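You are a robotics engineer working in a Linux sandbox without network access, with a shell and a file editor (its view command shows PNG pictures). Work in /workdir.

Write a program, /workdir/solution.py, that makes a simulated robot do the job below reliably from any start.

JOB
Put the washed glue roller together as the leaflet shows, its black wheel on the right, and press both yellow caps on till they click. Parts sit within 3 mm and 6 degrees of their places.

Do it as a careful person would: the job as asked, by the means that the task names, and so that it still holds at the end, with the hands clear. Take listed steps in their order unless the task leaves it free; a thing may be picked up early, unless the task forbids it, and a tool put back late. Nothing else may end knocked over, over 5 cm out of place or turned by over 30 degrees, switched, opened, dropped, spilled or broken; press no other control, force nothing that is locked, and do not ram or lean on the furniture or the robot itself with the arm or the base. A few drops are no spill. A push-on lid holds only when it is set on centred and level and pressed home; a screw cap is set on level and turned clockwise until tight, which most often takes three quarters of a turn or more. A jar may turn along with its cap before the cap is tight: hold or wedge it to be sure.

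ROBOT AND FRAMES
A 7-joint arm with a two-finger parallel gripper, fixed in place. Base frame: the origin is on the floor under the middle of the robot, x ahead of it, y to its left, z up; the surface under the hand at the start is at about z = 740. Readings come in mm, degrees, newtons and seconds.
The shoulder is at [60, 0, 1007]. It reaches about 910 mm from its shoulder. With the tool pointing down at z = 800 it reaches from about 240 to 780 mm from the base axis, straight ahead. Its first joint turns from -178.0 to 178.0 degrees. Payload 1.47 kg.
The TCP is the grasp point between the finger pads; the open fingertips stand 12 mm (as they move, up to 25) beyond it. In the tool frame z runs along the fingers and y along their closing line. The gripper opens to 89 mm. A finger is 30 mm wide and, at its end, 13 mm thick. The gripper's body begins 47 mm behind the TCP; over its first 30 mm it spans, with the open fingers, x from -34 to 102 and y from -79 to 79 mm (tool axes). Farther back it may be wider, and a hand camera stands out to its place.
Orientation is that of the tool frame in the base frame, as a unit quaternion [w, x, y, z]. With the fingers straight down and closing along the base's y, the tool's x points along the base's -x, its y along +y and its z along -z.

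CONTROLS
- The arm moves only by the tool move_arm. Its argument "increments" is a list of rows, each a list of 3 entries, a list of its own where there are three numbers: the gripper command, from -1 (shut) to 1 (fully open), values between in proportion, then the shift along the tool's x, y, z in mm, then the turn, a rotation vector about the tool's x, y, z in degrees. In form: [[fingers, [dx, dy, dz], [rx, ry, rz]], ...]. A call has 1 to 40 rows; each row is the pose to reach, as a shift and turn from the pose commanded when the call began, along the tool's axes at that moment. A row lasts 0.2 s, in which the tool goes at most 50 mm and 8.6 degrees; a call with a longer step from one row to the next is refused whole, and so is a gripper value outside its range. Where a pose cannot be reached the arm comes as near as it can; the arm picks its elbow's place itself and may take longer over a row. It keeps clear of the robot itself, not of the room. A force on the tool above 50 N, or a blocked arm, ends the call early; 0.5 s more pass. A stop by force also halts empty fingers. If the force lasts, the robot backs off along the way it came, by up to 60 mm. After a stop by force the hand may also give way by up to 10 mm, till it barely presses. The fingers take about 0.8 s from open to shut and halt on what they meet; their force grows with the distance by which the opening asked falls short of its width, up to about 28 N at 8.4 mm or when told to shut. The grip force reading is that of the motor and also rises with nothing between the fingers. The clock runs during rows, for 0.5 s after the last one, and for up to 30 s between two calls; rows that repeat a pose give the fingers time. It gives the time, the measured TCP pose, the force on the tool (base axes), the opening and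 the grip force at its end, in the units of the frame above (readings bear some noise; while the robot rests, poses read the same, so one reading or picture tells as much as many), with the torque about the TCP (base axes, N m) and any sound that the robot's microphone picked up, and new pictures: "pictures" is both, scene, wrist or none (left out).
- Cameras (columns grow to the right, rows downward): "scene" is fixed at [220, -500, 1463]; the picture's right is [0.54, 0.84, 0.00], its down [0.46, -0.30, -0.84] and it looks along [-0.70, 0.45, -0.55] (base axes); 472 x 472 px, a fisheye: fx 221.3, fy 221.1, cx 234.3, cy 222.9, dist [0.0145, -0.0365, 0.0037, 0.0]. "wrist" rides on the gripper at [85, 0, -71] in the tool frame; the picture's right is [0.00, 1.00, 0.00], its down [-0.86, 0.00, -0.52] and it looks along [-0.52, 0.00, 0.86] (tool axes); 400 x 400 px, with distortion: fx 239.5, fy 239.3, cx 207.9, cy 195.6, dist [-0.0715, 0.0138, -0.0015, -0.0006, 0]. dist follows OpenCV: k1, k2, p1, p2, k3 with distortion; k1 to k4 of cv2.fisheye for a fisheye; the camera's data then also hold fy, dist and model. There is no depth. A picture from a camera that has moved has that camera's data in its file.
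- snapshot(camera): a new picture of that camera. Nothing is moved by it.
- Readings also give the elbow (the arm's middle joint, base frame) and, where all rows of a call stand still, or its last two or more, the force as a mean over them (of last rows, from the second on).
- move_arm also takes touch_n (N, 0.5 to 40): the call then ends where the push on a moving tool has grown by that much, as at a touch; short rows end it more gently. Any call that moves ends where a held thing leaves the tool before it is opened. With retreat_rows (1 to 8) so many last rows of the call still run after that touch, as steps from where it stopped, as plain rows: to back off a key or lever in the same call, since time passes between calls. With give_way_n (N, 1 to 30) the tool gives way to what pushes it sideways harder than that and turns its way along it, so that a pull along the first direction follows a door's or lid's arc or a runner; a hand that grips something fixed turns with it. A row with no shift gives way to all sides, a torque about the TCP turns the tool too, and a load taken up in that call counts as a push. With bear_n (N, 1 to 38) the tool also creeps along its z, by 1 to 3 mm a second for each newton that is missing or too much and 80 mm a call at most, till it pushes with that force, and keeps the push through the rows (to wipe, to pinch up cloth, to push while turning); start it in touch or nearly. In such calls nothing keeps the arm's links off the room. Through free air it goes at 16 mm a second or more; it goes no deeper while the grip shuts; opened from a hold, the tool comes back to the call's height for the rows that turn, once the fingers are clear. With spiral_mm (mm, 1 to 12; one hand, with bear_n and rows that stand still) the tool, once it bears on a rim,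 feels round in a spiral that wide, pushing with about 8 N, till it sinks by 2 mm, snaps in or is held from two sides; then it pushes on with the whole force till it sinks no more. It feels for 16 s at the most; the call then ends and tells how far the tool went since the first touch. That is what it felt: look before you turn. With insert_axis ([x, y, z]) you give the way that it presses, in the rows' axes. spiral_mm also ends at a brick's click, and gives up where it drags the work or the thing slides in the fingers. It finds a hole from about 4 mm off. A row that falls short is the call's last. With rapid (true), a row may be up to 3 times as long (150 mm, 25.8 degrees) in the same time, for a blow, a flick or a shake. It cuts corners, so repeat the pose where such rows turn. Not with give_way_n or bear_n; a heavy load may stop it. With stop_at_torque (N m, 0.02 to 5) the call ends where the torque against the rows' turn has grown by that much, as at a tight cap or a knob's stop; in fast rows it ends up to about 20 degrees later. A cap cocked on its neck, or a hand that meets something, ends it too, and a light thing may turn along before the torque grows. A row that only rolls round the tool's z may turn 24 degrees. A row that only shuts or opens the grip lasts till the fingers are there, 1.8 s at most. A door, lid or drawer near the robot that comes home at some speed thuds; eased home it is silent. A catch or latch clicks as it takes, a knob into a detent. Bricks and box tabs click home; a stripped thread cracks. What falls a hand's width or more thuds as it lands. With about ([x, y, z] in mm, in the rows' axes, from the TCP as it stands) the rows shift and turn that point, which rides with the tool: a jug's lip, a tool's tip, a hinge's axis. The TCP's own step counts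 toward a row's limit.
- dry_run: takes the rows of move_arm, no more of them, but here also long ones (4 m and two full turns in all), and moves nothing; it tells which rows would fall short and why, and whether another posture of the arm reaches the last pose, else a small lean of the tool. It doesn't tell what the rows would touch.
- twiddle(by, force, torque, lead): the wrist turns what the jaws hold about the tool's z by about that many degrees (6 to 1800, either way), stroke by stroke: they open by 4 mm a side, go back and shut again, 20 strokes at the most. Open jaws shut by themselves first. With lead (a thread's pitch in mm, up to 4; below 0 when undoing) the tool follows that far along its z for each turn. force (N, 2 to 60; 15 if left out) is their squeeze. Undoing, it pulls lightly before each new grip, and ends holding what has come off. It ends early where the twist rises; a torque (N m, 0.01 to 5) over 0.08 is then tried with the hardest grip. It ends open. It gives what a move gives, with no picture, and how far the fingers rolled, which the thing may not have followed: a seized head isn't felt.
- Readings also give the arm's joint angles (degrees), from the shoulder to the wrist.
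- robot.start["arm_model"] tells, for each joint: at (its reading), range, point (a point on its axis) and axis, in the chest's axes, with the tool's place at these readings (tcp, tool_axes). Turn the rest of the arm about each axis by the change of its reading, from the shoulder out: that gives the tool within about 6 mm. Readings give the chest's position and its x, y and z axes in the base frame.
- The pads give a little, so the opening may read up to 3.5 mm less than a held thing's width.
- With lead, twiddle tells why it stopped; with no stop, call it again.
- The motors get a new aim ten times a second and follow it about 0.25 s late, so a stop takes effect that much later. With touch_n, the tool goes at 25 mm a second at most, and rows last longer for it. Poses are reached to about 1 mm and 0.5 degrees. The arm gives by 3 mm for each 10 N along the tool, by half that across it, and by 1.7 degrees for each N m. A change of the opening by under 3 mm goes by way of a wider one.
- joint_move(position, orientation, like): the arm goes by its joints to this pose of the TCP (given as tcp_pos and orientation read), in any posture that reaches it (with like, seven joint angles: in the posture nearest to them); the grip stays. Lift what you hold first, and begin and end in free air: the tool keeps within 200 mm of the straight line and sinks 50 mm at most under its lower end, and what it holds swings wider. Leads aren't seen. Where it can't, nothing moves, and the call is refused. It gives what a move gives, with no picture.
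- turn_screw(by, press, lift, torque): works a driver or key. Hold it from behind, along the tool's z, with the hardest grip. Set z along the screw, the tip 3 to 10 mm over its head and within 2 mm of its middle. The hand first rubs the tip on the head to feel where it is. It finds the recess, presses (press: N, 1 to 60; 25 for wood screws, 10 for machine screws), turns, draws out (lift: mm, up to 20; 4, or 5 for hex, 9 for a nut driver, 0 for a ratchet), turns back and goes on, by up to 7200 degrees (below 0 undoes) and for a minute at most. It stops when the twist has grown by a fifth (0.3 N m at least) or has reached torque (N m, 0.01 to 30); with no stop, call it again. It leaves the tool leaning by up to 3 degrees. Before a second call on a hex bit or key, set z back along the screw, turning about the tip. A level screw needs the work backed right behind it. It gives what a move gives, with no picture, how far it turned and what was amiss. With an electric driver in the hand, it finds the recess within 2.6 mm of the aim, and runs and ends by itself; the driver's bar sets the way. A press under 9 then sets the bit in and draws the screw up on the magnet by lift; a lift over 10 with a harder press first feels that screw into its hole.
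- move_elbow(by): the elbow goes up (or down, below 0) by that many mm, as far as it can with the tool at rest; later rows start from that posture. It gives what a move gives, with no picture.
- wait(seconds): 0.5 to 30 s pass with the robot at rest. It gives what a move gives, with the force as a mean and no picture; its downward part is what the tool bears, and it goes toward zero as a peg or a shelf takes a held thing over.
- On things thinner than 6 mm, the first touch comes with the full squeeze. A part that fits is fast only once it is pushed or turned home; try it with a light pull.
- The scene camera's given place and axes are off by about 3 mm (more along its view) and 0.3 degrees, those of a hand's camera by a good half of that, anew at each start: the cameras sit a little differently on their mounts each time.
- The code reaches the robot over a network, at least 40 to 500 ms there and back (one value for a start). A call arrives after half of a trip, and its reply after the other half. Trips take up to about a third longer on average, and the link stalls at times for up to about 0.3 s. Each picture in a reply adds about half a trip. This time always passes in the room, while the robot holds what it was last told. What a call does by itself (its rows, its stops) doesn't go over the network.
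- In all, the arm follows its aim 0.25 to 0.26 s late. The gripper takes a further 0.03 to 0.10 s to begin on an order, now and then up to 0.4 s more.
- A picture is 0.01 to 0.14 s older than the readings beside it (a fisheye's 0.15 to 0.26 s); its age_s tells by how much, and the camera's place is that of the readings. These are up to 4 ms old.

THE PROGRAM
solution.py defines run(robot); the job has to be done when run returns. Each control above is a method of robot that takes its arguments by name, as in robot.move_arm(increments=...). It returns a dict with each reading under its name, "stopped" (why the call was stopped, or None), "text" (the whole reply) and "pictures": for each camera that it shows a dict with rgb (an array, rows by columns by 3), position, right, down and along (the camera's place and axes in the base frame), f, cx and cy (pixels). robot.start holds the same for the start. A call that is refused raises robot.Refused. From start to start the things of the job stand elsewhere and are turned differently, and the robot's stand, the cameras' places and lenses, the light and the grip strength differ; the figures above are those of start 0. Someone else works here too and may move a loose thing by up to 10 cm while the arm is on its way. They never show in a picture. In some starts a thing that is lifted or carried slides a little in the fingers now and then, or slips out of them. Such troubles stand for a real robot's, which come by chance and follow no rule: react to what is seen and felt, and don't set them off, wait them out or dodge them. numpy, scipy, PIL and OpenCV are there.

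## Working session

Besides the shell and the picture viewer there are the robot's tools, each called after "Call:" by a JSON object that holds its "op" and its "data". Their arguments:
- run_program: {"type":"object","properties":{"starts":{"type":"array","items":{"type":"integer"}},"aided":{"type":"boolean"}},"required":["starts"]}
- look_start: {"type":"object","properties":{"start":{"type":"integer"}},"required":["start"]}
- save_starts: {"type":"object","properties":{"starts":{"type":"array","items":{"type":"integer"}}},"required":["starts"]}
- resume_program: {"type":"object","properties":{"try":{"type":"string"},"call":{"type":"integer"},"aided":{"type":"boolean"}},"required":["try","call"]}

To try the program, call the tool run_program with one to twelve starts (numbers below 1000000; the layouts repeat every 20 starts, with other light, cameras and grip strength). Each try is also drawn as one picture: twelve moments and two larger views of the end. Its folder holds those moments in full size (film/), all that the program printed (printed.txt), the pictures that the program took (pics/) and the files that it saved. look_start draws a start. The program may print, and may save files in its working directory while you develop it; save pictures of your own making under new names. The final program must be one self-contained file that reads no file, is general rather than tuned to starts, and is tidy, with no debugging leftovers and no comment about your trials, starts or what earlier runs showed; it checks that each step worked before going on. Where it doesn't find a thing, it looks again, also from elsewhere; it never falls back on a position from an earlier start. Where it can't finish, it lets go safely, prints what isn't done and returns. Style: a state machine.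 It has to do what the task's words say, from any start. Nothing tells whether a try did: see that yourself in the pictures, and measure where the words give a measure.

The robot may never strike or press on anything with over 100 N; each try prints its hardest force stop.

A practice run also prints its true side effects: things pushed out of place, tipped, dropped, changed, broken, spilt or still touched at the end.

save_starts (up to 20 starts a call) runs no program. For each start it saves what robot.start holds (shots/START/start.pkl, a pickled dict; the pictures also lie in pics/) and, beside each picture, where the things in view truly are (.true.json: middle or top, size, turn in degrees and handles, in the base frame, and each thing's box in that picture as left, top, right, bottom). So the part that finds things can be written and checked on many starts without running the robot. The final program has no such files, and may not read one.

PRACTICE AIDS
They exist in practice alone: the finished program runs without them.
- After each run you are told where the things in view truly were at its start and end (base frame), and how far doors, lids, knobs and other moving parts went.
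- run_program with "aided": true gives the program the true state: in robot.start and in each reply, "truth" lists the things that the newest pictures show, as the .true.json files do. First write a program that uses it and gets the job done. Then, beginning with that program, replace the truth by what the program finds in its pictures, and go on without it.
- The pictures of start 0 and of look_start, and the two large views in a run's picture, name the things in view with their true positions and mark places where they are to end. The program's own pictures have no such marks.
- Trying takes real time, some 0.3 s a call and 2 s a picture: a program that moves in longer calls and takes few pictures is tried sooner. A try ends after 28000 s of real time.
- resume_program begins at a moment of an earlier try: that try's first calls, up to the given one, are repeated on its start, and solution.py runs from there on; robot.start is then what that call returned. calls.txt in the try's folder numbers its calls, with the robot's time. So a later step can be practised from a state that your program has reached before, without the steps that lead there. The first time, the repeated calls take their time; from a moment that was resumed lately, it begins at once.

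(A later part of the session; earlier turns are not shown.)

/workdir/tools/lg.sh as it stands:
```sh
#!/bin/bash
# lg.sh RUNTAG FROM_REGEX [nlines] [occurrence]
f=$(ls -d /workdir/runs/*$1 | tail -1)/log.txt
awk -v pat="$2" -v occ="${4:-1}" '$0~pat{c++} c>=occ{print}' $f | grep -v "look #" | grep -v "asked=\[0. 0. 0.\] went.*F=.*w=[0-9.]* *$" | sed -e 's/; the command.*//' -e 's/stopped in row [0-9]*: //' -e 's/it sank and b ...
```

```bash
cd /workdir && bash tools/lg.sh 026_start66 "== insert .left cap" 30 | grep -vE "fit red" | cut -c1-160 | head -16;  bash tools/lg.sh 026_start72 "== insert .rubber" 44 | grep -vE "fit red" | cut -c1-140
```

```text
== insert [left cap] t=527.8 cpu=154
 hand #75 [-0. -0.1 0.7 0.5 -0. -0.] sup=1.00 cl=0.53
 mv t=530.5 {touch_n: 8} asked=[-0.5 1.4 -16.2] went=[0.7 1.8 -16.7] F=[-0.7, -0.3, 0.1] w=19.5 lift=10.6 
 hand #76 [-0. -0.2 0.3 0.5 -0. -0.] sup=0.90 cl=0.42
 mv t=532.7 {touch_n: 8} asked=[-1. -1.5 1.8] went=[-0.4 -1.5 2.6] F=[-0.3, -0.1, -0.2] w=19.5 lift=12.8 
 hand #77 [-0. -0.2 0. 0.4 -0. -0.] sup=0.90 cl=0.40
 mv t=536.5 {touch_n: 3} asked=[0. 0. -12.] went=[-0.4 0.5 -11.3] F=[-0.5, -0.6, -0.5] w=19.5 lift=1.2 
 mv t=538.5 {bear_n: 20} asked=[0. 0. 0.] went=[1.3 -1.5 -4.3] F=[-5.1, -1.8, 18.2] w=19.5 lift=-3.1 
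 mv t=542.6 {give_way_n: 3, touch_n: 20} asked=[-0. 0. 14.2] went=[0. 0.1 13.3] F=[0.7, -0.5, -0.4] w=24.9 
== press [left cap] t=542.6 cpu=156
 mv t=550.2 {touch_n: 4} asked=[-1.2 2.2 -4.9] went=[-1.8 1.9 -4.3] F=[1.0, 0.3, -0.8] w=0.0 
 mv t=552.4 {touch_n: 4} asked=[0. 0. -18.] went=[-0.1 1.6 -12.5] F=[-0.3, -0.5, 1.3] w=0.0 snap TOUCH
 mv t=556.6 {give_way_n: 3, touch_n: 20} asked=[0. -0. 25.] went=[-3.9 -2.5 13.5] F=[0.8, 0.6, -0.1] w=0.0 
== check [left cap] t=556.6 cpu=157
 fit yellow [78, 79] moved=[0.5 0.5 1.5 2. 0. 1.4] sup=0.95/234 cr=0.76 cl=0.63
 misfit 1.8 mm 2.2 deg [0.6 0.5 1.6]
== insert [rubber roller] t=331.2 cpu=77
 hand #50 [-0.6 0.1 0.1 -0. -0. 0.2] sup=0.74 cl=0.34
 mv t=333.9 {touch_n: 8} asked=[-0.3 0.9 -22.6] went=[-1. 1.2 -21.8] F=[-0.1, -0.2, -1.9] w=23.6 lift=26.1 
 hand #51 [-0.2 0.2 1. -0. -0.2 0.1] sup=0.75 cl=0.37
 mv t=336.2 {touch_n: 8} asked=[-0.9 -0.5 -1.7] went=[-0.9 -0.9 -2.2] F=[0.6, 0.1, -0.4] w=23.6 lift=25.2 
 hand #52 [-0.2 0.2 0.9 -0. 0. 0.1] sup=0.75 cl=0.37
 mv t=339.1 {touch_n: 3} asked=[0. 0. -12.] went=[0.9 -0.8 -3.3] F=[2.0, -1.1, -1.1] w=23.6 lift=21.9 TOUCH
 mv t=340.3 {touch_n: 8} asked=[-0.9 0.8 3.3] went=[-1.4 1.5 3.9] F=[0.0, 0.0, -1.6] w=23.6 lift=25.7 
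 mv t=342.2 {touch_n: 5, give_way_n: 2} asked=[0. 0. -12.] went=[0.2 0.1 -3.1] F=[0.5, 0.2, -1.7] w=23.6 lift=23.1 TOUCH
 mv t=343.4 {touch_n: 8} asked=[1. 0.3 2.5] went=[0.1 2.4 1.7] F=[-0.1, 0.3, -1.6] w=23.6 lift=24.3 
 mv t=344.9 {touch_n: 5, give_way_n: 2} asked=[0. 0. -12.] went=[1.9 -0.7 -1.3] F=[0.5, 0.1, -0.8] w=23.6 lift=23.4 TOUCH
 mv t=346.1 {touch_n: 8} asked=[-2.4 -3.6 2.1] went=[-2.5 -4.9 1.6] F=[-1.0, 0.5, -1.5] w=23.6 lift=24.6 
 mv t=348.0 {touch_n: 5, give_way_n: 2} asked=[0. 0. -12.] went=[0.3 1.1 -4.4] F=[2.0, 0.3, -0.6] w=23.6 lift=20.0 TOUCH
 mv t=349.3 {touch_n: 8} asked=[2.7 -0.2 4.9] went=[2.3 -0.9 4.3] F=[0.7, 0.2, -2.1] w=23.6 lift=24.6 
 mv t=350.8 {touch_n: 5, give_way_n: 2} asked=[0. 0. -12.] went=[0.2 1.4 -1.4] F=[-0.1, 0.4, -1.6] w=23.6 lift=23.2 TOUCH
 mv t=352.2 {touch_n: 8} asked=[-4.2 2.3 2.] went=[-3. 0.7 3.2] F=[-0.8, -0.2, -0.5] w=23.6 lift=26.4 
 mv t=354.1 {touch_n: 5, give_way_n: 2} asked=[0. 0. -12.] went=[-0.7 1.2 -4.3] F=[0.1, -0.5, -1.3] w=23.6 lift=22.4 TOUCH
!! Trouble(it did not go in)
== recover [rubber roller] t=354.1 cpu=79
 mv t=356.3 {give_way_n: 3, touch_n: 20} asked=[0. 0. 27.7] went=[0. -1. 27.2] F=[-0.4, -0.7, -2.0] w=23.6 lift=49.5 
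== carry [rubber roller] t=356.3 cpu=79
== insert [rubber roller] t=358.6 cpu=79
 hand #53 [-1.4 0.2 0.8 -0. -0.7 0.1] sup=0.79 cl=0.38
 mv t=361.6 {touch_n: 8} asked=[1.1 -0.3 -24.3] went=[2.2 0.8 -24.1] F=[0.3, 0.0, -1.7] w=23.6 lift=26.4 
 hand #54 [-0.2 0.2 0.9 -0. -0.2 0.1] sup=0.73 cl=0.36
 mv t=363.8 {touch_n: 8} asked=[-2.2 0.2 0.] went=[-0.5 0.5 -0.2] F=[-0.2, 0.0, -0.4] w=23.6 lift=26.0 
 hand #55 [-0.1 0.2 1.1 -0. -0.2 0.1] sup=0.71 cl=0.37
 mv t=365.9 {touch_n: 8} asked=[-1.1 -0.1 0.1] went=[-1.4 -1.7 0.1] F=[0.0, 0.5, -0.7] w=23.6 lift=26.2 
 hand #56 [-0.3 0.2 1. -0. -0.1 0.1] sup=0.70 cl=0.36
 mv t=368.7 {touch_n: 3} asked=[0. 0. -12.] went=[-0.9 0. -3.6] F=[0.9, 0.0, 0.1] w=23.6 lift=22.6 TOUCH
 mv t=369.8 {touch_n: 8} asked=[0.9 0. 3.6] went=[1.8 0.6 3.2] F=[0.1, 0.7, -1.2] w=23.6 lift=25.7 
 mv t=372.6 {touch_n: 5, give_way_n: 2} asked=[0. 0. -12.] went=[-0.3 -0.6 -11.6] F=[1.0, -0.4, -1.0] w=23.6 lift=14.1 
 mv t=374.7 {touch_n: 6, give_way_n: 2} asked=[0. 0. -16.1] went=[0.4 2. -13.1] F=[-0.3, -0.5, -0.1] w=23.6 lift=1.0 TOUCH
 mv t=379.4 {give_way_n: 3, touch_n: 20} asked=[0. 0. 45.5] went=[-1.1 -0.7 45.5] F=[0.0, -0.9, -0.6] w=28.7 
== check [rubber roller] t=379.4 cpu=82
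 fit black [57, 58] moved=[-1.2 0.5 -1.4 -0. -0.4 0.4] sup=0.85/344 cr=0.82 cl=0.48
```

```bash
cd /workdir && ls && wc -l src/*.py && cat tools/mk.sh && ls runs 2>/dev/null | tail -20
```

```text
out
pics
runs
shots
solution.py
src
src_v2
src_v3
src_v4
start0
tools
   96 src/10_geometry.py
  381 src/20_shapes.py
  252 src/30_vision.py
  254 src/40_search.py
  210 src/45_plan.py
  103 src/50_arm.py
  527 src/60_job.py
 1823 total
#!/bin/bash
# mk.sh none | mk.sh drop "(0,1,2)" share
cd /workdir; (cat src/[1-8]*.py tools/dev.py; echo "DROP_STEPS=${2:-()}; DROP_SHARE=${3:-1}"; cat tools/$1.py) > solution.py; python3 -c "import solution"
024_start51
024_start71
024_start91
025_start11
025_start111
025_start31
025_start51
025_start71
026_start60
026_start61
026_start62
026_start63
026_start64
026_start65
026_start66
026_start67
026_start68
026_start69
026_start70
026_start72
```

```bash
cd /workdir && cat src/60_job.py
```

```text
# ---------------------------------------------------------------- the job

# A step of the leaflet: the part's seat in the frame, its place in the rack, the heights above the seat
# at which it meets its guides and at which it may be let go, its top, and the push that seats it.
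Step = collections.namedtuple("Step", "name shape seat in_rack gates drops top push")
STEPS = (
    Step("trough", TROUGH, (0, 0, 26), None, (94, 6), (0,), -11, 8),
    Step("wiper", WIPER, (0, 24.5, 74), (0, 74, 34), (58,), (0, 10, 20), 26, 6),
    Step("brass roller", BRASS, (0, 0, 56), (0, -80, 38), (54,), range(0, 28, 3), 20, 0),
    Step("rubber roller", RUBBER, (0, 0, 88), (0, 0, 34), (22,), (0, 3, 6), 12, 0),
    Step("right cap", CAP, (72, 0, 109), None, (7.5,), (0,), 9.4, 20),
    Step("left cap", CAP, (-72, 0, 109), None, (7.5,), (0,), 9.4, 20),
    Step("shelf", SHELF, (0, -56, 71), None, (9,), (0, 2, 4), 4.7, 8),
)
SURE, LIKELY = 0.45, 0.2        # credits
MOST_TROUBLES = 12              # in one step, counting each new grip
SET_DOWN_DROPS = (0, 3, 6, 9, 12, 15)


class Trouble(Exception):
    """Something did not work. The message tells what; a state may be named that puts it right."""

    def __init__(self, message, remedy=None):
        super().__init__(message)
        self.remedy = remedy


def misfit(shape, at, goal):
    """How far a pose is from the nearest one that looks like the goal, in mm and degrees."""
    errors = [untwist(inverse(levelled(shape, goal @ twin)) @ levelled(shape, at)) for twin in shape.twins]
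    error = min(errors, key=lambda e: norm(e[3:]))
    return norm(error[:3]), norm(error[3:])


class Assembly:
    """A state machine: each state is a method that returns the next one."""

    def __init__(self, robot):
        self.arm = Arm(robot)
        self.ahead = azimuth(self.arm.tool[:3, 3])
        self.frame = self.rack = self.leaflet = None
        self.views = []             # of the last survey
        self.close_views = []       # of this step's part since it last moved
        self.table = None           # the cells of the grid that lie on the table
        self.loose = {}             # for each step to come, its part where last seen
        self.done = []
        self.plan = NO_PLAN
        self.staging = False        # whether the plan only sets the part down for a better grip
        self.hold = None            # the part's pose in the hand
        self.shunned = []           # grasps that failed
        self.barren = []            # places where a part seemed to be and was not
        self.troubles = 0
        self.stagings = []          # where the part has been set down since it last fell
        self.remedy = None

    def run(self):
        state = self.survey
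        while state:
            try:
                state = state()
            except (Trouble, self.arm.robot.Refused) as trouble:
                print(f"{self.step.name}: {trouble}")
                self.troubles += 1
                self.remedy = getattr(trouble, "remedy", None)
                state = self.recover if self.troubles < MOST_TROUBLES else self.give_up
                if self.troubles > MOST_TROUBLES + 3:
                    break
        missing = [step.name for step in STEPS if step not in self.done]
        print("Not done: " + ", ".join(missing) if missing else "The glue roller is put together.")

    # ------------------------------------------------------------ what is known

    @property
    def step(self):
        return next((step for step in STEPS if step not in self.done), STEPS[-1])

    def seat(self, step):
        return self.frame.pose @ shift(*step.seat)

    def seated(self):
        return [Thing(step.shape, self.seat(step)) for step in self.done]

    def things(self, but=None):
        """All that is known to stand on the table."""
        known = [self.frame, self.rack, self.leaflet, *self.loose.values()]
        return [thing for thing in known if thing is not None and thing is not but] + self.seated()

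    def adopt(self, part):
        """Take a part for this step. If it was meant for a later one, that step gets this one's."""
        for step, other in self.loose.items():
            if other.shape is part.shape and norm(other.position - part.position) < 15:
                self.loose[step] = self.loose[self.step]
        self.loose[self.step] = part

    def near(self, position, distance):
        return self.table & (norm((GRID - position)[..., :2]) < distance)

    def free_spots(self, part):
        """Places near a part, in easy reach, with bare table all round."""
        greys = [view.likeness("table") * (1 - view.likeness("white")) for view in self.views]
        distance = norm((GRID - part.position)[..., :2])
        bare = (((from_above(self.views, greys) > 0.6) | (distance < part.shape.radius + 10)) & self.table).astype(np.uint8)
        for thing in self.things(but=part):
            cells = (apply(thing.pose, thing.shape.shell) - GRID[0, 0])[:, :2] / CELL
            cv2.fillConvexPoly(bare, cv2.convexHull(np.round(cells).astype(np.int32)), 0)
        room = CELL * cv2.distanceTransform(bare, cv2.DIST_L2, 3) - part.shape.radius
        merit = 4 * np.minimum(room, 50) - np.abs(norm((GRID - SHOULDER)[..., :2]) - 500) - 0.3 * distance
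        merit[room < 5] = -np.inf
        spots = []
        while len(spots) < 4 and merit.max() > -np.inf:
            spots.append(GRID[np.unravel_index(merit.argmax(), merit.shape)])
            merit[norm(GRID - spots[-1]) < 90] = -np.inf
        return spots

    def resting_places(self, part):
        """Poses in which a part can be left on the table, each with a cost. Its top had best face sideways."""
        shape, places = part.shape, []
        for (i, spot), yaw in itertools.product(enumerate(self.free_spots(part)), range(0, 360, 30)):
            for rest, regrips in zip(shape.rests, shape.regrips):
                at = shift(*spot) @ turn(z=yaw) @ rest
                cost = 35 * regrips + 0.5 * i + abs(norm((spot - SHOULDER)[:2]) - 500) / 25
                cost += 8 * abs(0.25 + at[:3, 2] @ direction(azimuth(spot)))
                cost += sum(8 for used in self.stagings if norm(used[:3, 3] - spot) < 60 and used[:3, 2] @ at[:3, 2] > 0.7)
                places += [(at @ twin, cost) for twin in shape.twins if cost < np.inf]
        return places

    # ------------------------------------------------------------ moves and looks

    def feel(self, goal, step=40.0, **options):
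        """Move toward a pose; tells whether a touch ended the move."""
        stopped = self.arm.go(goal, step, **options)
        if self.hold is None and "left the tool" in str(stopped):
            stopped = self.arm.go(goal, step, **options)
        self.check_hold()
        if stopped == "out of reach":
            raise Trouble("a pose is out of reach")
        return bool(stopped)

    def move(self, goal, step=40.0, **options):
        if self.feel(goal, step, **options):
            raise Trouble("the hand met something on its way")

    def check_hold(self):
        if self.hold is not None and self.arm.opening < 0.5 * self.plan.width:
            last = (self.arm.tool @ self.hold)[:3, 3]
            below = shift(*last[:2], floor_under(last, self.things())) @ self.step.shape.rests[0]
            self.loose[self.step] = Thing(self.step.shape, self.plan.goal if norm(last - self.plan.goal[:3, 3]) < 20 else below)
            self.hold, self.stagings = None, []
            raise Trouble("it slipped out of the fingers")

    def travel(self, goal, but=None):
        load = None if self.hold is None else apply(self.hold, self.step.shape.shell)
        stops = route(self.arm.tool, goal, self.arm.opening, self.things(but), load)
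        if stops is None:
            raise Trouble("there is no clear way")
        for stop in stops:
            if stop is goal or norm(untwist(inverse(self.arm.tool) @ stop)) > 6 < norm(untwist(inverse(goal) @ stop)):
                self.move(stop)

    def look(self):
        """A view of the room, past whatever the hand holds."""
        return self.arm.look(None if self.hold is None else Thing(self.step.shape, self.hold))

    def look_round(self, target, distance, count, blinds, taken=()):
        """The views already taken of a place, and so many more from other sides."""
        views = list(taken)
        if self.arm.grip < 1 and self.hold is None:
            self.arm.open_to(89)
        for tool in viewpoints(target, distance, count, self.things(), blinds, taken):
            self.travel(tool)
            views.append(self.look())
        return views or [self.look()]

    def in_hand(self, view, others):
        """The held part as a view shows it. It is taken to have slid far only where that fits clearly better."""
        def fitted(swing=0, slack=(4, 0.3, 4, 0.25, 5, 0.8), span=18):
            tips = shift(z=reach_of_tips(self.plan.width) - 6)
            at = view.tool @ tips @ turn(y=swing) @ inverse(tips) @ self.plan.hold
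            return refit(Thing(self.step.shape, at, slack, view.tool[:3, :3]), [view], others, span=span)

        part, slid = fitted(0, (1.2, 0.3, 1.8, 0.25, 1.5, 0.6), 10), fitted()
        if max(part.support, slid.support) < 0.42:
            self.hold = inverse(view.tool) @ max(map(fitted, range(-60, 61, 10)), key=lambda t: t.support).pose
            raise Trouble("it has turned in the fingers", self.put_aside)
        if slid.clarity > 1.2 * part.clarity:
            part, self.plan = slid, self.plan._replace(hold=inverse(view.tool) @ slid.pose)
        self.hold = inverse(view.tool) @ part.pose
        return part

    def inspect(self, guess, others):
        """A loose part as two close looks at a guess of its pose show it."""
        views = self.look_round(guess.position, 240, 2, others)
        self.close_views += views
        if self.rack:
            rack = refit(self.rack, views, [t for t in others if t is not self.rack] + [guess], span=6)
            self.rack.pose = rack.pose if rack.sure and rack.seen > 200 else self.rack.pose
        part = settle(guess, views, others)
        if part.shape.lookalikes and (self.troubles or part.shape is CAP):
            part = right_way_up(part, best_views(part.position, self.close_views, others, 4), others)
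        part.pose = shift(z=max(0, TABLE - bottom_of(part.shape, part.pose))) @ levelled(part.shape, part.pose)
        part.slack = Thing.ON_TABLE
        return part

    def aim(self, lift):
        """By sight, bring the held part so far above its seat."""
        goal_in_frame = inverse(self.frame.pose) @ self.plan.goal
        for patience in range(6):
            view = self.arm.look()
            others = self.things(but=self.frame)
            part = self.in_hand(view, others + [self.frame])
            frame = refit(self.frame, [view], others + [part], (3, 3, 1, 0.08, 0.08, 1), span=7)
            if frame.support < 0.55 or frame.credit < LIKELY:
                raise Trouble("the frame is not where it was", self.find_frame)
            goal = shift(z=lift) @ frame.pose @ goal_in_frame
            error = untwist(inverse(part.pose) @ goal)
            if part.shape.rolls:
                goal = goal @ turn(x=-error[3])
                error[3] = 0
            off = goal[:3, 3] - part.position
            if norm(off[:2]) < 0.5 + 0.1 * patience and abs(off[2]) < 2 and norm(error[3:]) * part.shape.radius < 50:
                return
            self.move(goal @ inverse(part.pose) @ view.tool, 10.0, start=view.tool, touch_n=8)

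    def lift(self):
        """How far the held part is above its goal."""
        return (self.arm.tool @ self.hold)[2, 3] - self.plan.goal[2, 3]

    def sink(self, depth, touch, **options):
        return self.feel(shift(z=-depth) @ self.arm.tool, 3.0 if depth > 15 else 1.5, touch_n=touch, **options)

    def bear(self, force, **options):
        self.arm.stay(6, bear_n=force, insert_axis=(-Z @ self.arm.tool[:3, :3]).tolist(), **options)
        self.check_hold()

    def rise(self, by):
        self.move(raised(self.arm.tool, self.arm.tool[2, 3] + by), 5.0, give_way_n=3, touch_n=20)

    def get_clear(self):
        """Lift the hand, and what it holds, above all that stands on the table."""
        lowest = self.arm.tool[2, 3] - reach_of_tips(0)
        if self.hold is not None:
            lowest = min(lowest, bottom_of(self.step.shape, self.arm.tool @ self.hold))
        if lowest < TABLE + HEADROOM - 15:
            self.rise(TABLE + HEADROOM - 10 - lowest)

    def let_go(self):
        self.hold = None
        self.arm.open_to(self.arm.opening + LET_GO + 0.5)

    # ------------------------------------------------------------ states

    def survey(self):
        """Look along the table from high up, to both sides as far as it goes."""
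        def look_at(angle):
            self.move(viewpoint(SHOULDER * (1, 1, 0) + 520 * direction(angle) + TABLE * Z, angle, 490, 0))
            self.views.append(self.arm.look())
            return self.views[-1]

        self.move(raised(self.arm.tool, 1100))
        self.arm.open_to(89)
        self.views = []
        middle = self.ahead + 9 * (self.troubles % 3)
        first = look_at(middle)
        for side in (1, -1):
            view = first
            for angle in middle + side * np.array([27, 54, 81]):
                strip = SHOULDER * (1, 1, 0) + TABLE * Z + np.arange(350, 750, 10)[:, None] * direction(angle - 10 * side)
                if view.likeness("table").take(view.spots(strip)).mean() < 0.08 or abs(angle) > 150:
                    break
                view = look_at(angle)
        self.table = table_top(self.views)
        self.leaflet = self.leaflet or search(LEAFLET, self.views, [], self.table)
        frame = search(FRAME, self.views, [self.leaflet] * bool(self.leaflet), self.table)
        if frame is None or frame.credit < LIKELY:
            raise Trouble("the frame is not to be seen")
        self.frame = frame
        return self.calibrate

    def calibrate(self):
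        """Fix the frame's pose and the camera's mount from four sides."""
        views = self.look_round(self.frame.position + 50 * Z, 235, 4, [self.leaflet] * bool(self.leaflet))
        self.frame = refit(self.frame, views, self.things(but=self.frame))
        fit([self.frame], views, self.things(but=self.frame), (5, 4, 3, 2, 1.5, 1.5), calibrate=len(views) > 2)
        if self.frame.support < 0.6:
            raise Trouble("the frame is not where it was")
        return self.take_stock

    def take_stock(self):
        """Find the rack and all loose parts in the pictures of the survey."""
        region = self.near(self.frame.position, 550)
        self.loose = {}
        if self.rack is None:
            self.leaflet = search(LEAFLET, self.views, [self.frame], region)
            self.rack = search(RACK, self.views, self.things(), region)
        for place in self.barren:
            region &= ~self.near(place, 40)
        for step in sorted((s for s in STEPS if s not in self.done), key=lambda s: (not s.in_rack, s.shape is TROUGH)):
            if step.in_rack and self.rack and not (step is self.step and self.troubles):
                self.loose[step] = Thing(step.shape, self.rack.pose @ shift(*step.in_rack))
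                continue
            for rests in (step.shape.rests[:1], step.shape.rests):
                part = search(step.shape, self.views, self.things(), region, rests)
                if part and part.credit > (LIKELY / 2 if rests is step.shape.rests else SURE):
                    self.loose[step] = part
                    break
        return self.locate

    def find_frame(self):
        """Look for the frame round where it was, with the part still in the hand."""
        views = self.look_round(self.frame.position, 330, 3, [])
        others = [thing for thing in (self.rack, self.leaflet, *self.loose.values()) if thing]
        frame = refit(self.frame, views, self.things(but=self.frame))
        if not frame.sure:
            frame = max(frame, search(FRAME, views, others, self.near(self.frame.position, 200)), key=credit_of)
        if frame.credit < LIKELY:
            raise Trouble("the frame is not to be seen", self.put_aside)
        moved = np.hypot(*misfit(FRAME, frame.pose, self.frame.pose)) > 2
        self.plan = self.plan._replace(goal=frame.pose @ inverse(self.frame.pose) @ self.plan.goal)
        self.frame = frame
        return self.carry if moved else self.put_aside

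    def locate(self):
        """Look at this step's part from close by."""
        guess = self.loose.get(self.step)
        if guess is None:
            raise Trouble("it is not to be seen")
        self.close_views = []
        part = self.inspect(guess, self.things(but=guess))
        if not part.sure:
            return self.hunt
        self.adopt(part)
        return self.choose_grasp

    def hunt(self):
        """Search for the part: in its seat, round where it was, farther off, then on top of things."""
        guess = self.loose[self.step]
        shape, others = guess.shape, self.things(but=guess)

        def in_seat(*_):
            part = settle(Thing(shape, self.seat(self.step)), self.close_views, others)
            return part if part.sure else None

        for method, reach, looks in ((in_seat, 0, 0), (search, 160, 0), (search, 340, 3),
                                     (search_askew, 130, 0), (search_askew, 340, 2)):
            if looks:
                self.close_views = self.look_round(guess.position, 400, looks, others, self.close_views)
            found = method(shape, self.close_views, others, self.near(guess.position, reach))
            if credit_of(found) > LIKELY:
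                part = self.inspect(found, others)
                if part.sure:
                    self.adopt(part)
                    return self.choose_grasp
        self.barren.append(self.loose.pop(self.step).position)
        raise Trouble("it is not where it was")

    def choose_grasp(self):
        """Plan to take the part straight to its seat, or else to where it can be gripped better."""
        step, part = self.step, self.loose[self.step]
        if np.less(misfit(step.shape, part.pose, self.seat(step)), (2.8, 5)).all():
            del self.loose[step]
            return self.press if step.shape is CAP else self.check
        others = self.things(but=part)
        goals = [(goal, 0) for goal in likenesses(step.shape, self.seat(step))]
        self.plan, self.staging = plan_move(part, goals, others, step.drops, self.shunned), False
        reluctance = 14 + 15 * len(self.stagings)
        if self.plan.cost > 2 + reluctance:
            goals = self.resting_places(part)
            staged = plan_move(part, goals, others, SET_DOWN_DROPS, self.shunned)
            if staged is NO_PLAN and self.plan is NO_PLAN:
                staged = plan_move(part, goals, others, SET_DOWN_DROPS, self.shunned, rough=True)
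            if staged.cost + reluctance < self.plan.cost:
                self.plan, self.staging = staged, True
        if self.plan is NO_PLAN:
            raise Trouble("the hand has no room to grip it")
        return self.pick

    def pick(self):
        part, plan = self.loose[self.step], self.plan
        others, grasp = self.things(but=part), inverse(part.pose) @ plan.tool
        self.shunned.append(plan.tool)
        self.travel(plan.tool @ shift(z=-70))
        self.arm.open_to(plan.width + plan.spare)
        for back in (22, 0):
            view = self.arm.look()
            seen = refit(part, [view], others, (5, 5, 0.5, 0.08, 0.08, 4))
            if self.troubles:
                seen = max(seen, refit(seen, [view], others, (3, 3, 3, 3, 3, 3)), key=lambda t: t.clarity * (1.15 if t is seen else 1))
            if seen.credit < 0.5 * min(self.loose[self.step].credit, 0.6):
                raise Trouble("it is not where it was")
            part = seen
            goal = part.pose @ grasp @ shift(z=-back)
            if self.feel(goal, 5.0, start=view.tool, touch_n=5) and norm((self.arm.tool - goal)[:3, 3]) > 4:
                raise Trouble("the hand met something on its way")
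        self.arm.open_to(0)
        if not max(0.5 * plan.width, plan.width - 4) < self.arm.opening < plan.width + (6 if self.staging else 2):
            self.arm.open_to(plan.width + plan.spare)
            raise Trouble("the fingers did not close on it")
        self.hold, self.arm.latched = plan.hold, False
        del self.loose[self.step]
        self.rise(45)
        self.in_hand(self.arm.look(), others)
        return self.set_down if self.staging else self.carry

    def put_aside(self):
        """Plan to leave the held part on the table, to start the step afresh; failing that, where it came from."""
        part = Thing(self.step.shape, self.arm.tool @ self.hold)
        options = []
        for rest, cost in self.resting_places(part):
            for goal in likenesses(part.shape, rest):
                tool = goal @ inverse(self.plan.hold)
                options.append((cost + strain(tool) + (lean_of(tool) / 16) ** 2, goal, tool))
        self.plan, self.staging = self.plan._replace(goal=self.plan.tool @ self.plan.hold, drop=0), True
        for cost, goal, tool in sorted((o for o in options if o[0] < np.inf), key=lambda option: option[0]):
            leaving, drop = way_out(tool, self.plan.width, self.things(), SET_DOWN_DROPS)
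            if leaving < np.inf:
                self.plan = self.plan._replace(goal=goal, drop=drop)
                break
        return self.set_down

    def set_down(self):
        """Stand the part on the free spot of the plan. If it hangs askew in the fingers, the table rights it."""
        shape, goal = self.step.shape, self.plan.goal
        tool = shift(z=self.plan.drop) @ goal @ inverse(self.plan.hold)
        hang = max(0, bottom_of(shape, tool @ self.plan.hold) - bottom_of(shape, tool @ self.hold))
        self.stagings.append(goal)
        self.travel(shift(z=hang + 25) @ tool)
        self.sink(hang + 30, 3)
        if self.arm.tool[2, 3] > tool[2, 3] + 12:
            self.sink(self.arm.tool[2, 3] - tool[2, 3], 10)
        self.let_go()
        self.loose[self.step] = Thing(shape, goal)
        self.troubles += 1
        self.rise(40)
        return self.locate if self.troubles < MOST_TROUBLES else self.give_up

    def carry(self):
        """Bring the part over the frame."""
        above = max(self.step.gates[0] + 12, TABLE + HEADROOM - 10 - bottom_of(self.step.shape, self.plan.goal))
        self.travel(shift(z=above) @ self.plan.goal @ inverse(self.hold))
        return self.insert

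    def insert(self):
        """Aim the part at its guides and lower it by feel; a cap is pushed on till it clicks."""
        step, drop = self.step, self.plan.drop
        for gate in step.gates:
            rim = max(gate - 5, 0.65 * gate, drop + 2)      # stopped above this, the part is not in its guides
            self.aim(gate + 4)
            aimed = self.arm.tool
            self.sink(min(12, self.lift() - drop + 2), 3)
            if self.lift() > rim and step.push:
                self.bear(step.push, spiral_mm=2.5)
            for aside in ((0, 0, 0), (0, 1.3, 0), (0, -1.3, 0), (2.7, 0, 0), (-2.7, 0, 0)):
                if self.lift() > rim and not step.push:
                    self.move(shift(*self.frame.pose[:3, :3] @ aside) @ aimed, 5.0, touch_n=8)
                    self.sink(12, 5, give_way_n=2)
        if step.shape is CAP and not self.arm.latched:
            self.bear(step.push)
        for _ in range(3):
            if drop + 2.5 < self.lift() <= rim and step.shape is not CAP:
                self.sink(self.lift() - drop + 2 * (drop == 0), 6, give_way_n=2)
        if self.lift() > drop + 4.5 or step.shape is CAP and self.lift() < -5 and not self.arm.latched:
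            raise Trouble("it did not go in")
        self.let_go()
        self.get_clear()
        return self.press if step.shape is CAP and not self.arm.latched else self.check

    def press(self):
        """Press the part home with the shut fingertips."""
        step = self.step
        top = self.seat(step)[:3, 3] + (step.top + reach_of_tips(0)) * Z
        tools = [hand(top, heading(self.frame.pose[:3, 0]) + yaw) for yaw in range(0, 360, 90)]
        tool = min(tools, key=lambda t: strain(t) - room_for([t], 0, self.things()))
        self.arm.open_to(0)
        self.travel(shift(z=20) @ tool)
        self.move(shift(z=14) @ tool, 10.0, touch_n=4)
        self.sink(18, 4)
        self.bear(30 if step.shape is CAP else 8)
        self.rise(25)
        self.get_clear()
        return self.check

    def check(self):
        """See from two sides that the part sits in its place."""
        step = self.step
        views = self.look_round(self.seat(step)[:3, 3], 215, 2, self.things())
        frame = refit(self.frame, views, self.things(but=self.frame) + [Thing(step.shape, self.seat(step))])
        if frame.credit < LIKELY:
            raise Trouble("the frame is not where it was", self.survey)
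        self.frame = frame
        part = refit(Thing(step.shape, self.seat(step)), views, self.things(), (4, 4, 4, 5, 5, 5))
        fit([frame, part], views, self.things(but=frame), first=[frame.pose, self.seat(step)])
        off, turned = misfit(step.shape, part.pose, self.seat(step))
        proud = part.position[2] - self.seat(step)[2, 3]
        if part.credit < LIKELY or off > 2.8 or turned > 5 or step.shape is CAP and not self.arm.latched and proud > 1:
            self.loose[step] = part
            nearly = part.credit > LIKELY and off < 8 and proud > 1 and self.troubles % 3 < 2
            raise Trouble("it does not sit in its place", self.press if nearly else None)
        self.loose.pop(step, None)
        self.done.append(step)
        self.troubles, self.stagings, self.shunned, self.barren = 0, [], [], []
        return self.withdraw if len(self.done) == len(STEPS) else self.locate

    def recover(self):
        """Get clear, then take the step up again from what is known."""
        self.get_clear()
        if self.hold is not None:
            again = self.set_down if self.staging else self.carry
            return self.remedy or (again if self.troubles % 3 else self.put_aside)
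        return self.remedy or (self.locate if self.step in self.loose else self.survey)

    def give_up(self):
        """Leave the held part on the table, or else gently on whatever is under it."""
        if self.hold is not None and self.troubles > MOST_TROUBLES:
            self.sink(self.arm.tool[2, 3] - TABLE, 3)
            self.let_go()
        self.get_clear()
        return self.withdraw if self.hold is None else self.put_aside

    def withdraw(self):
        self.arm.go(raised(self.arm.tool, 1050, 60))
        return None


def run(robot):
    Assembly(robot).run()
```

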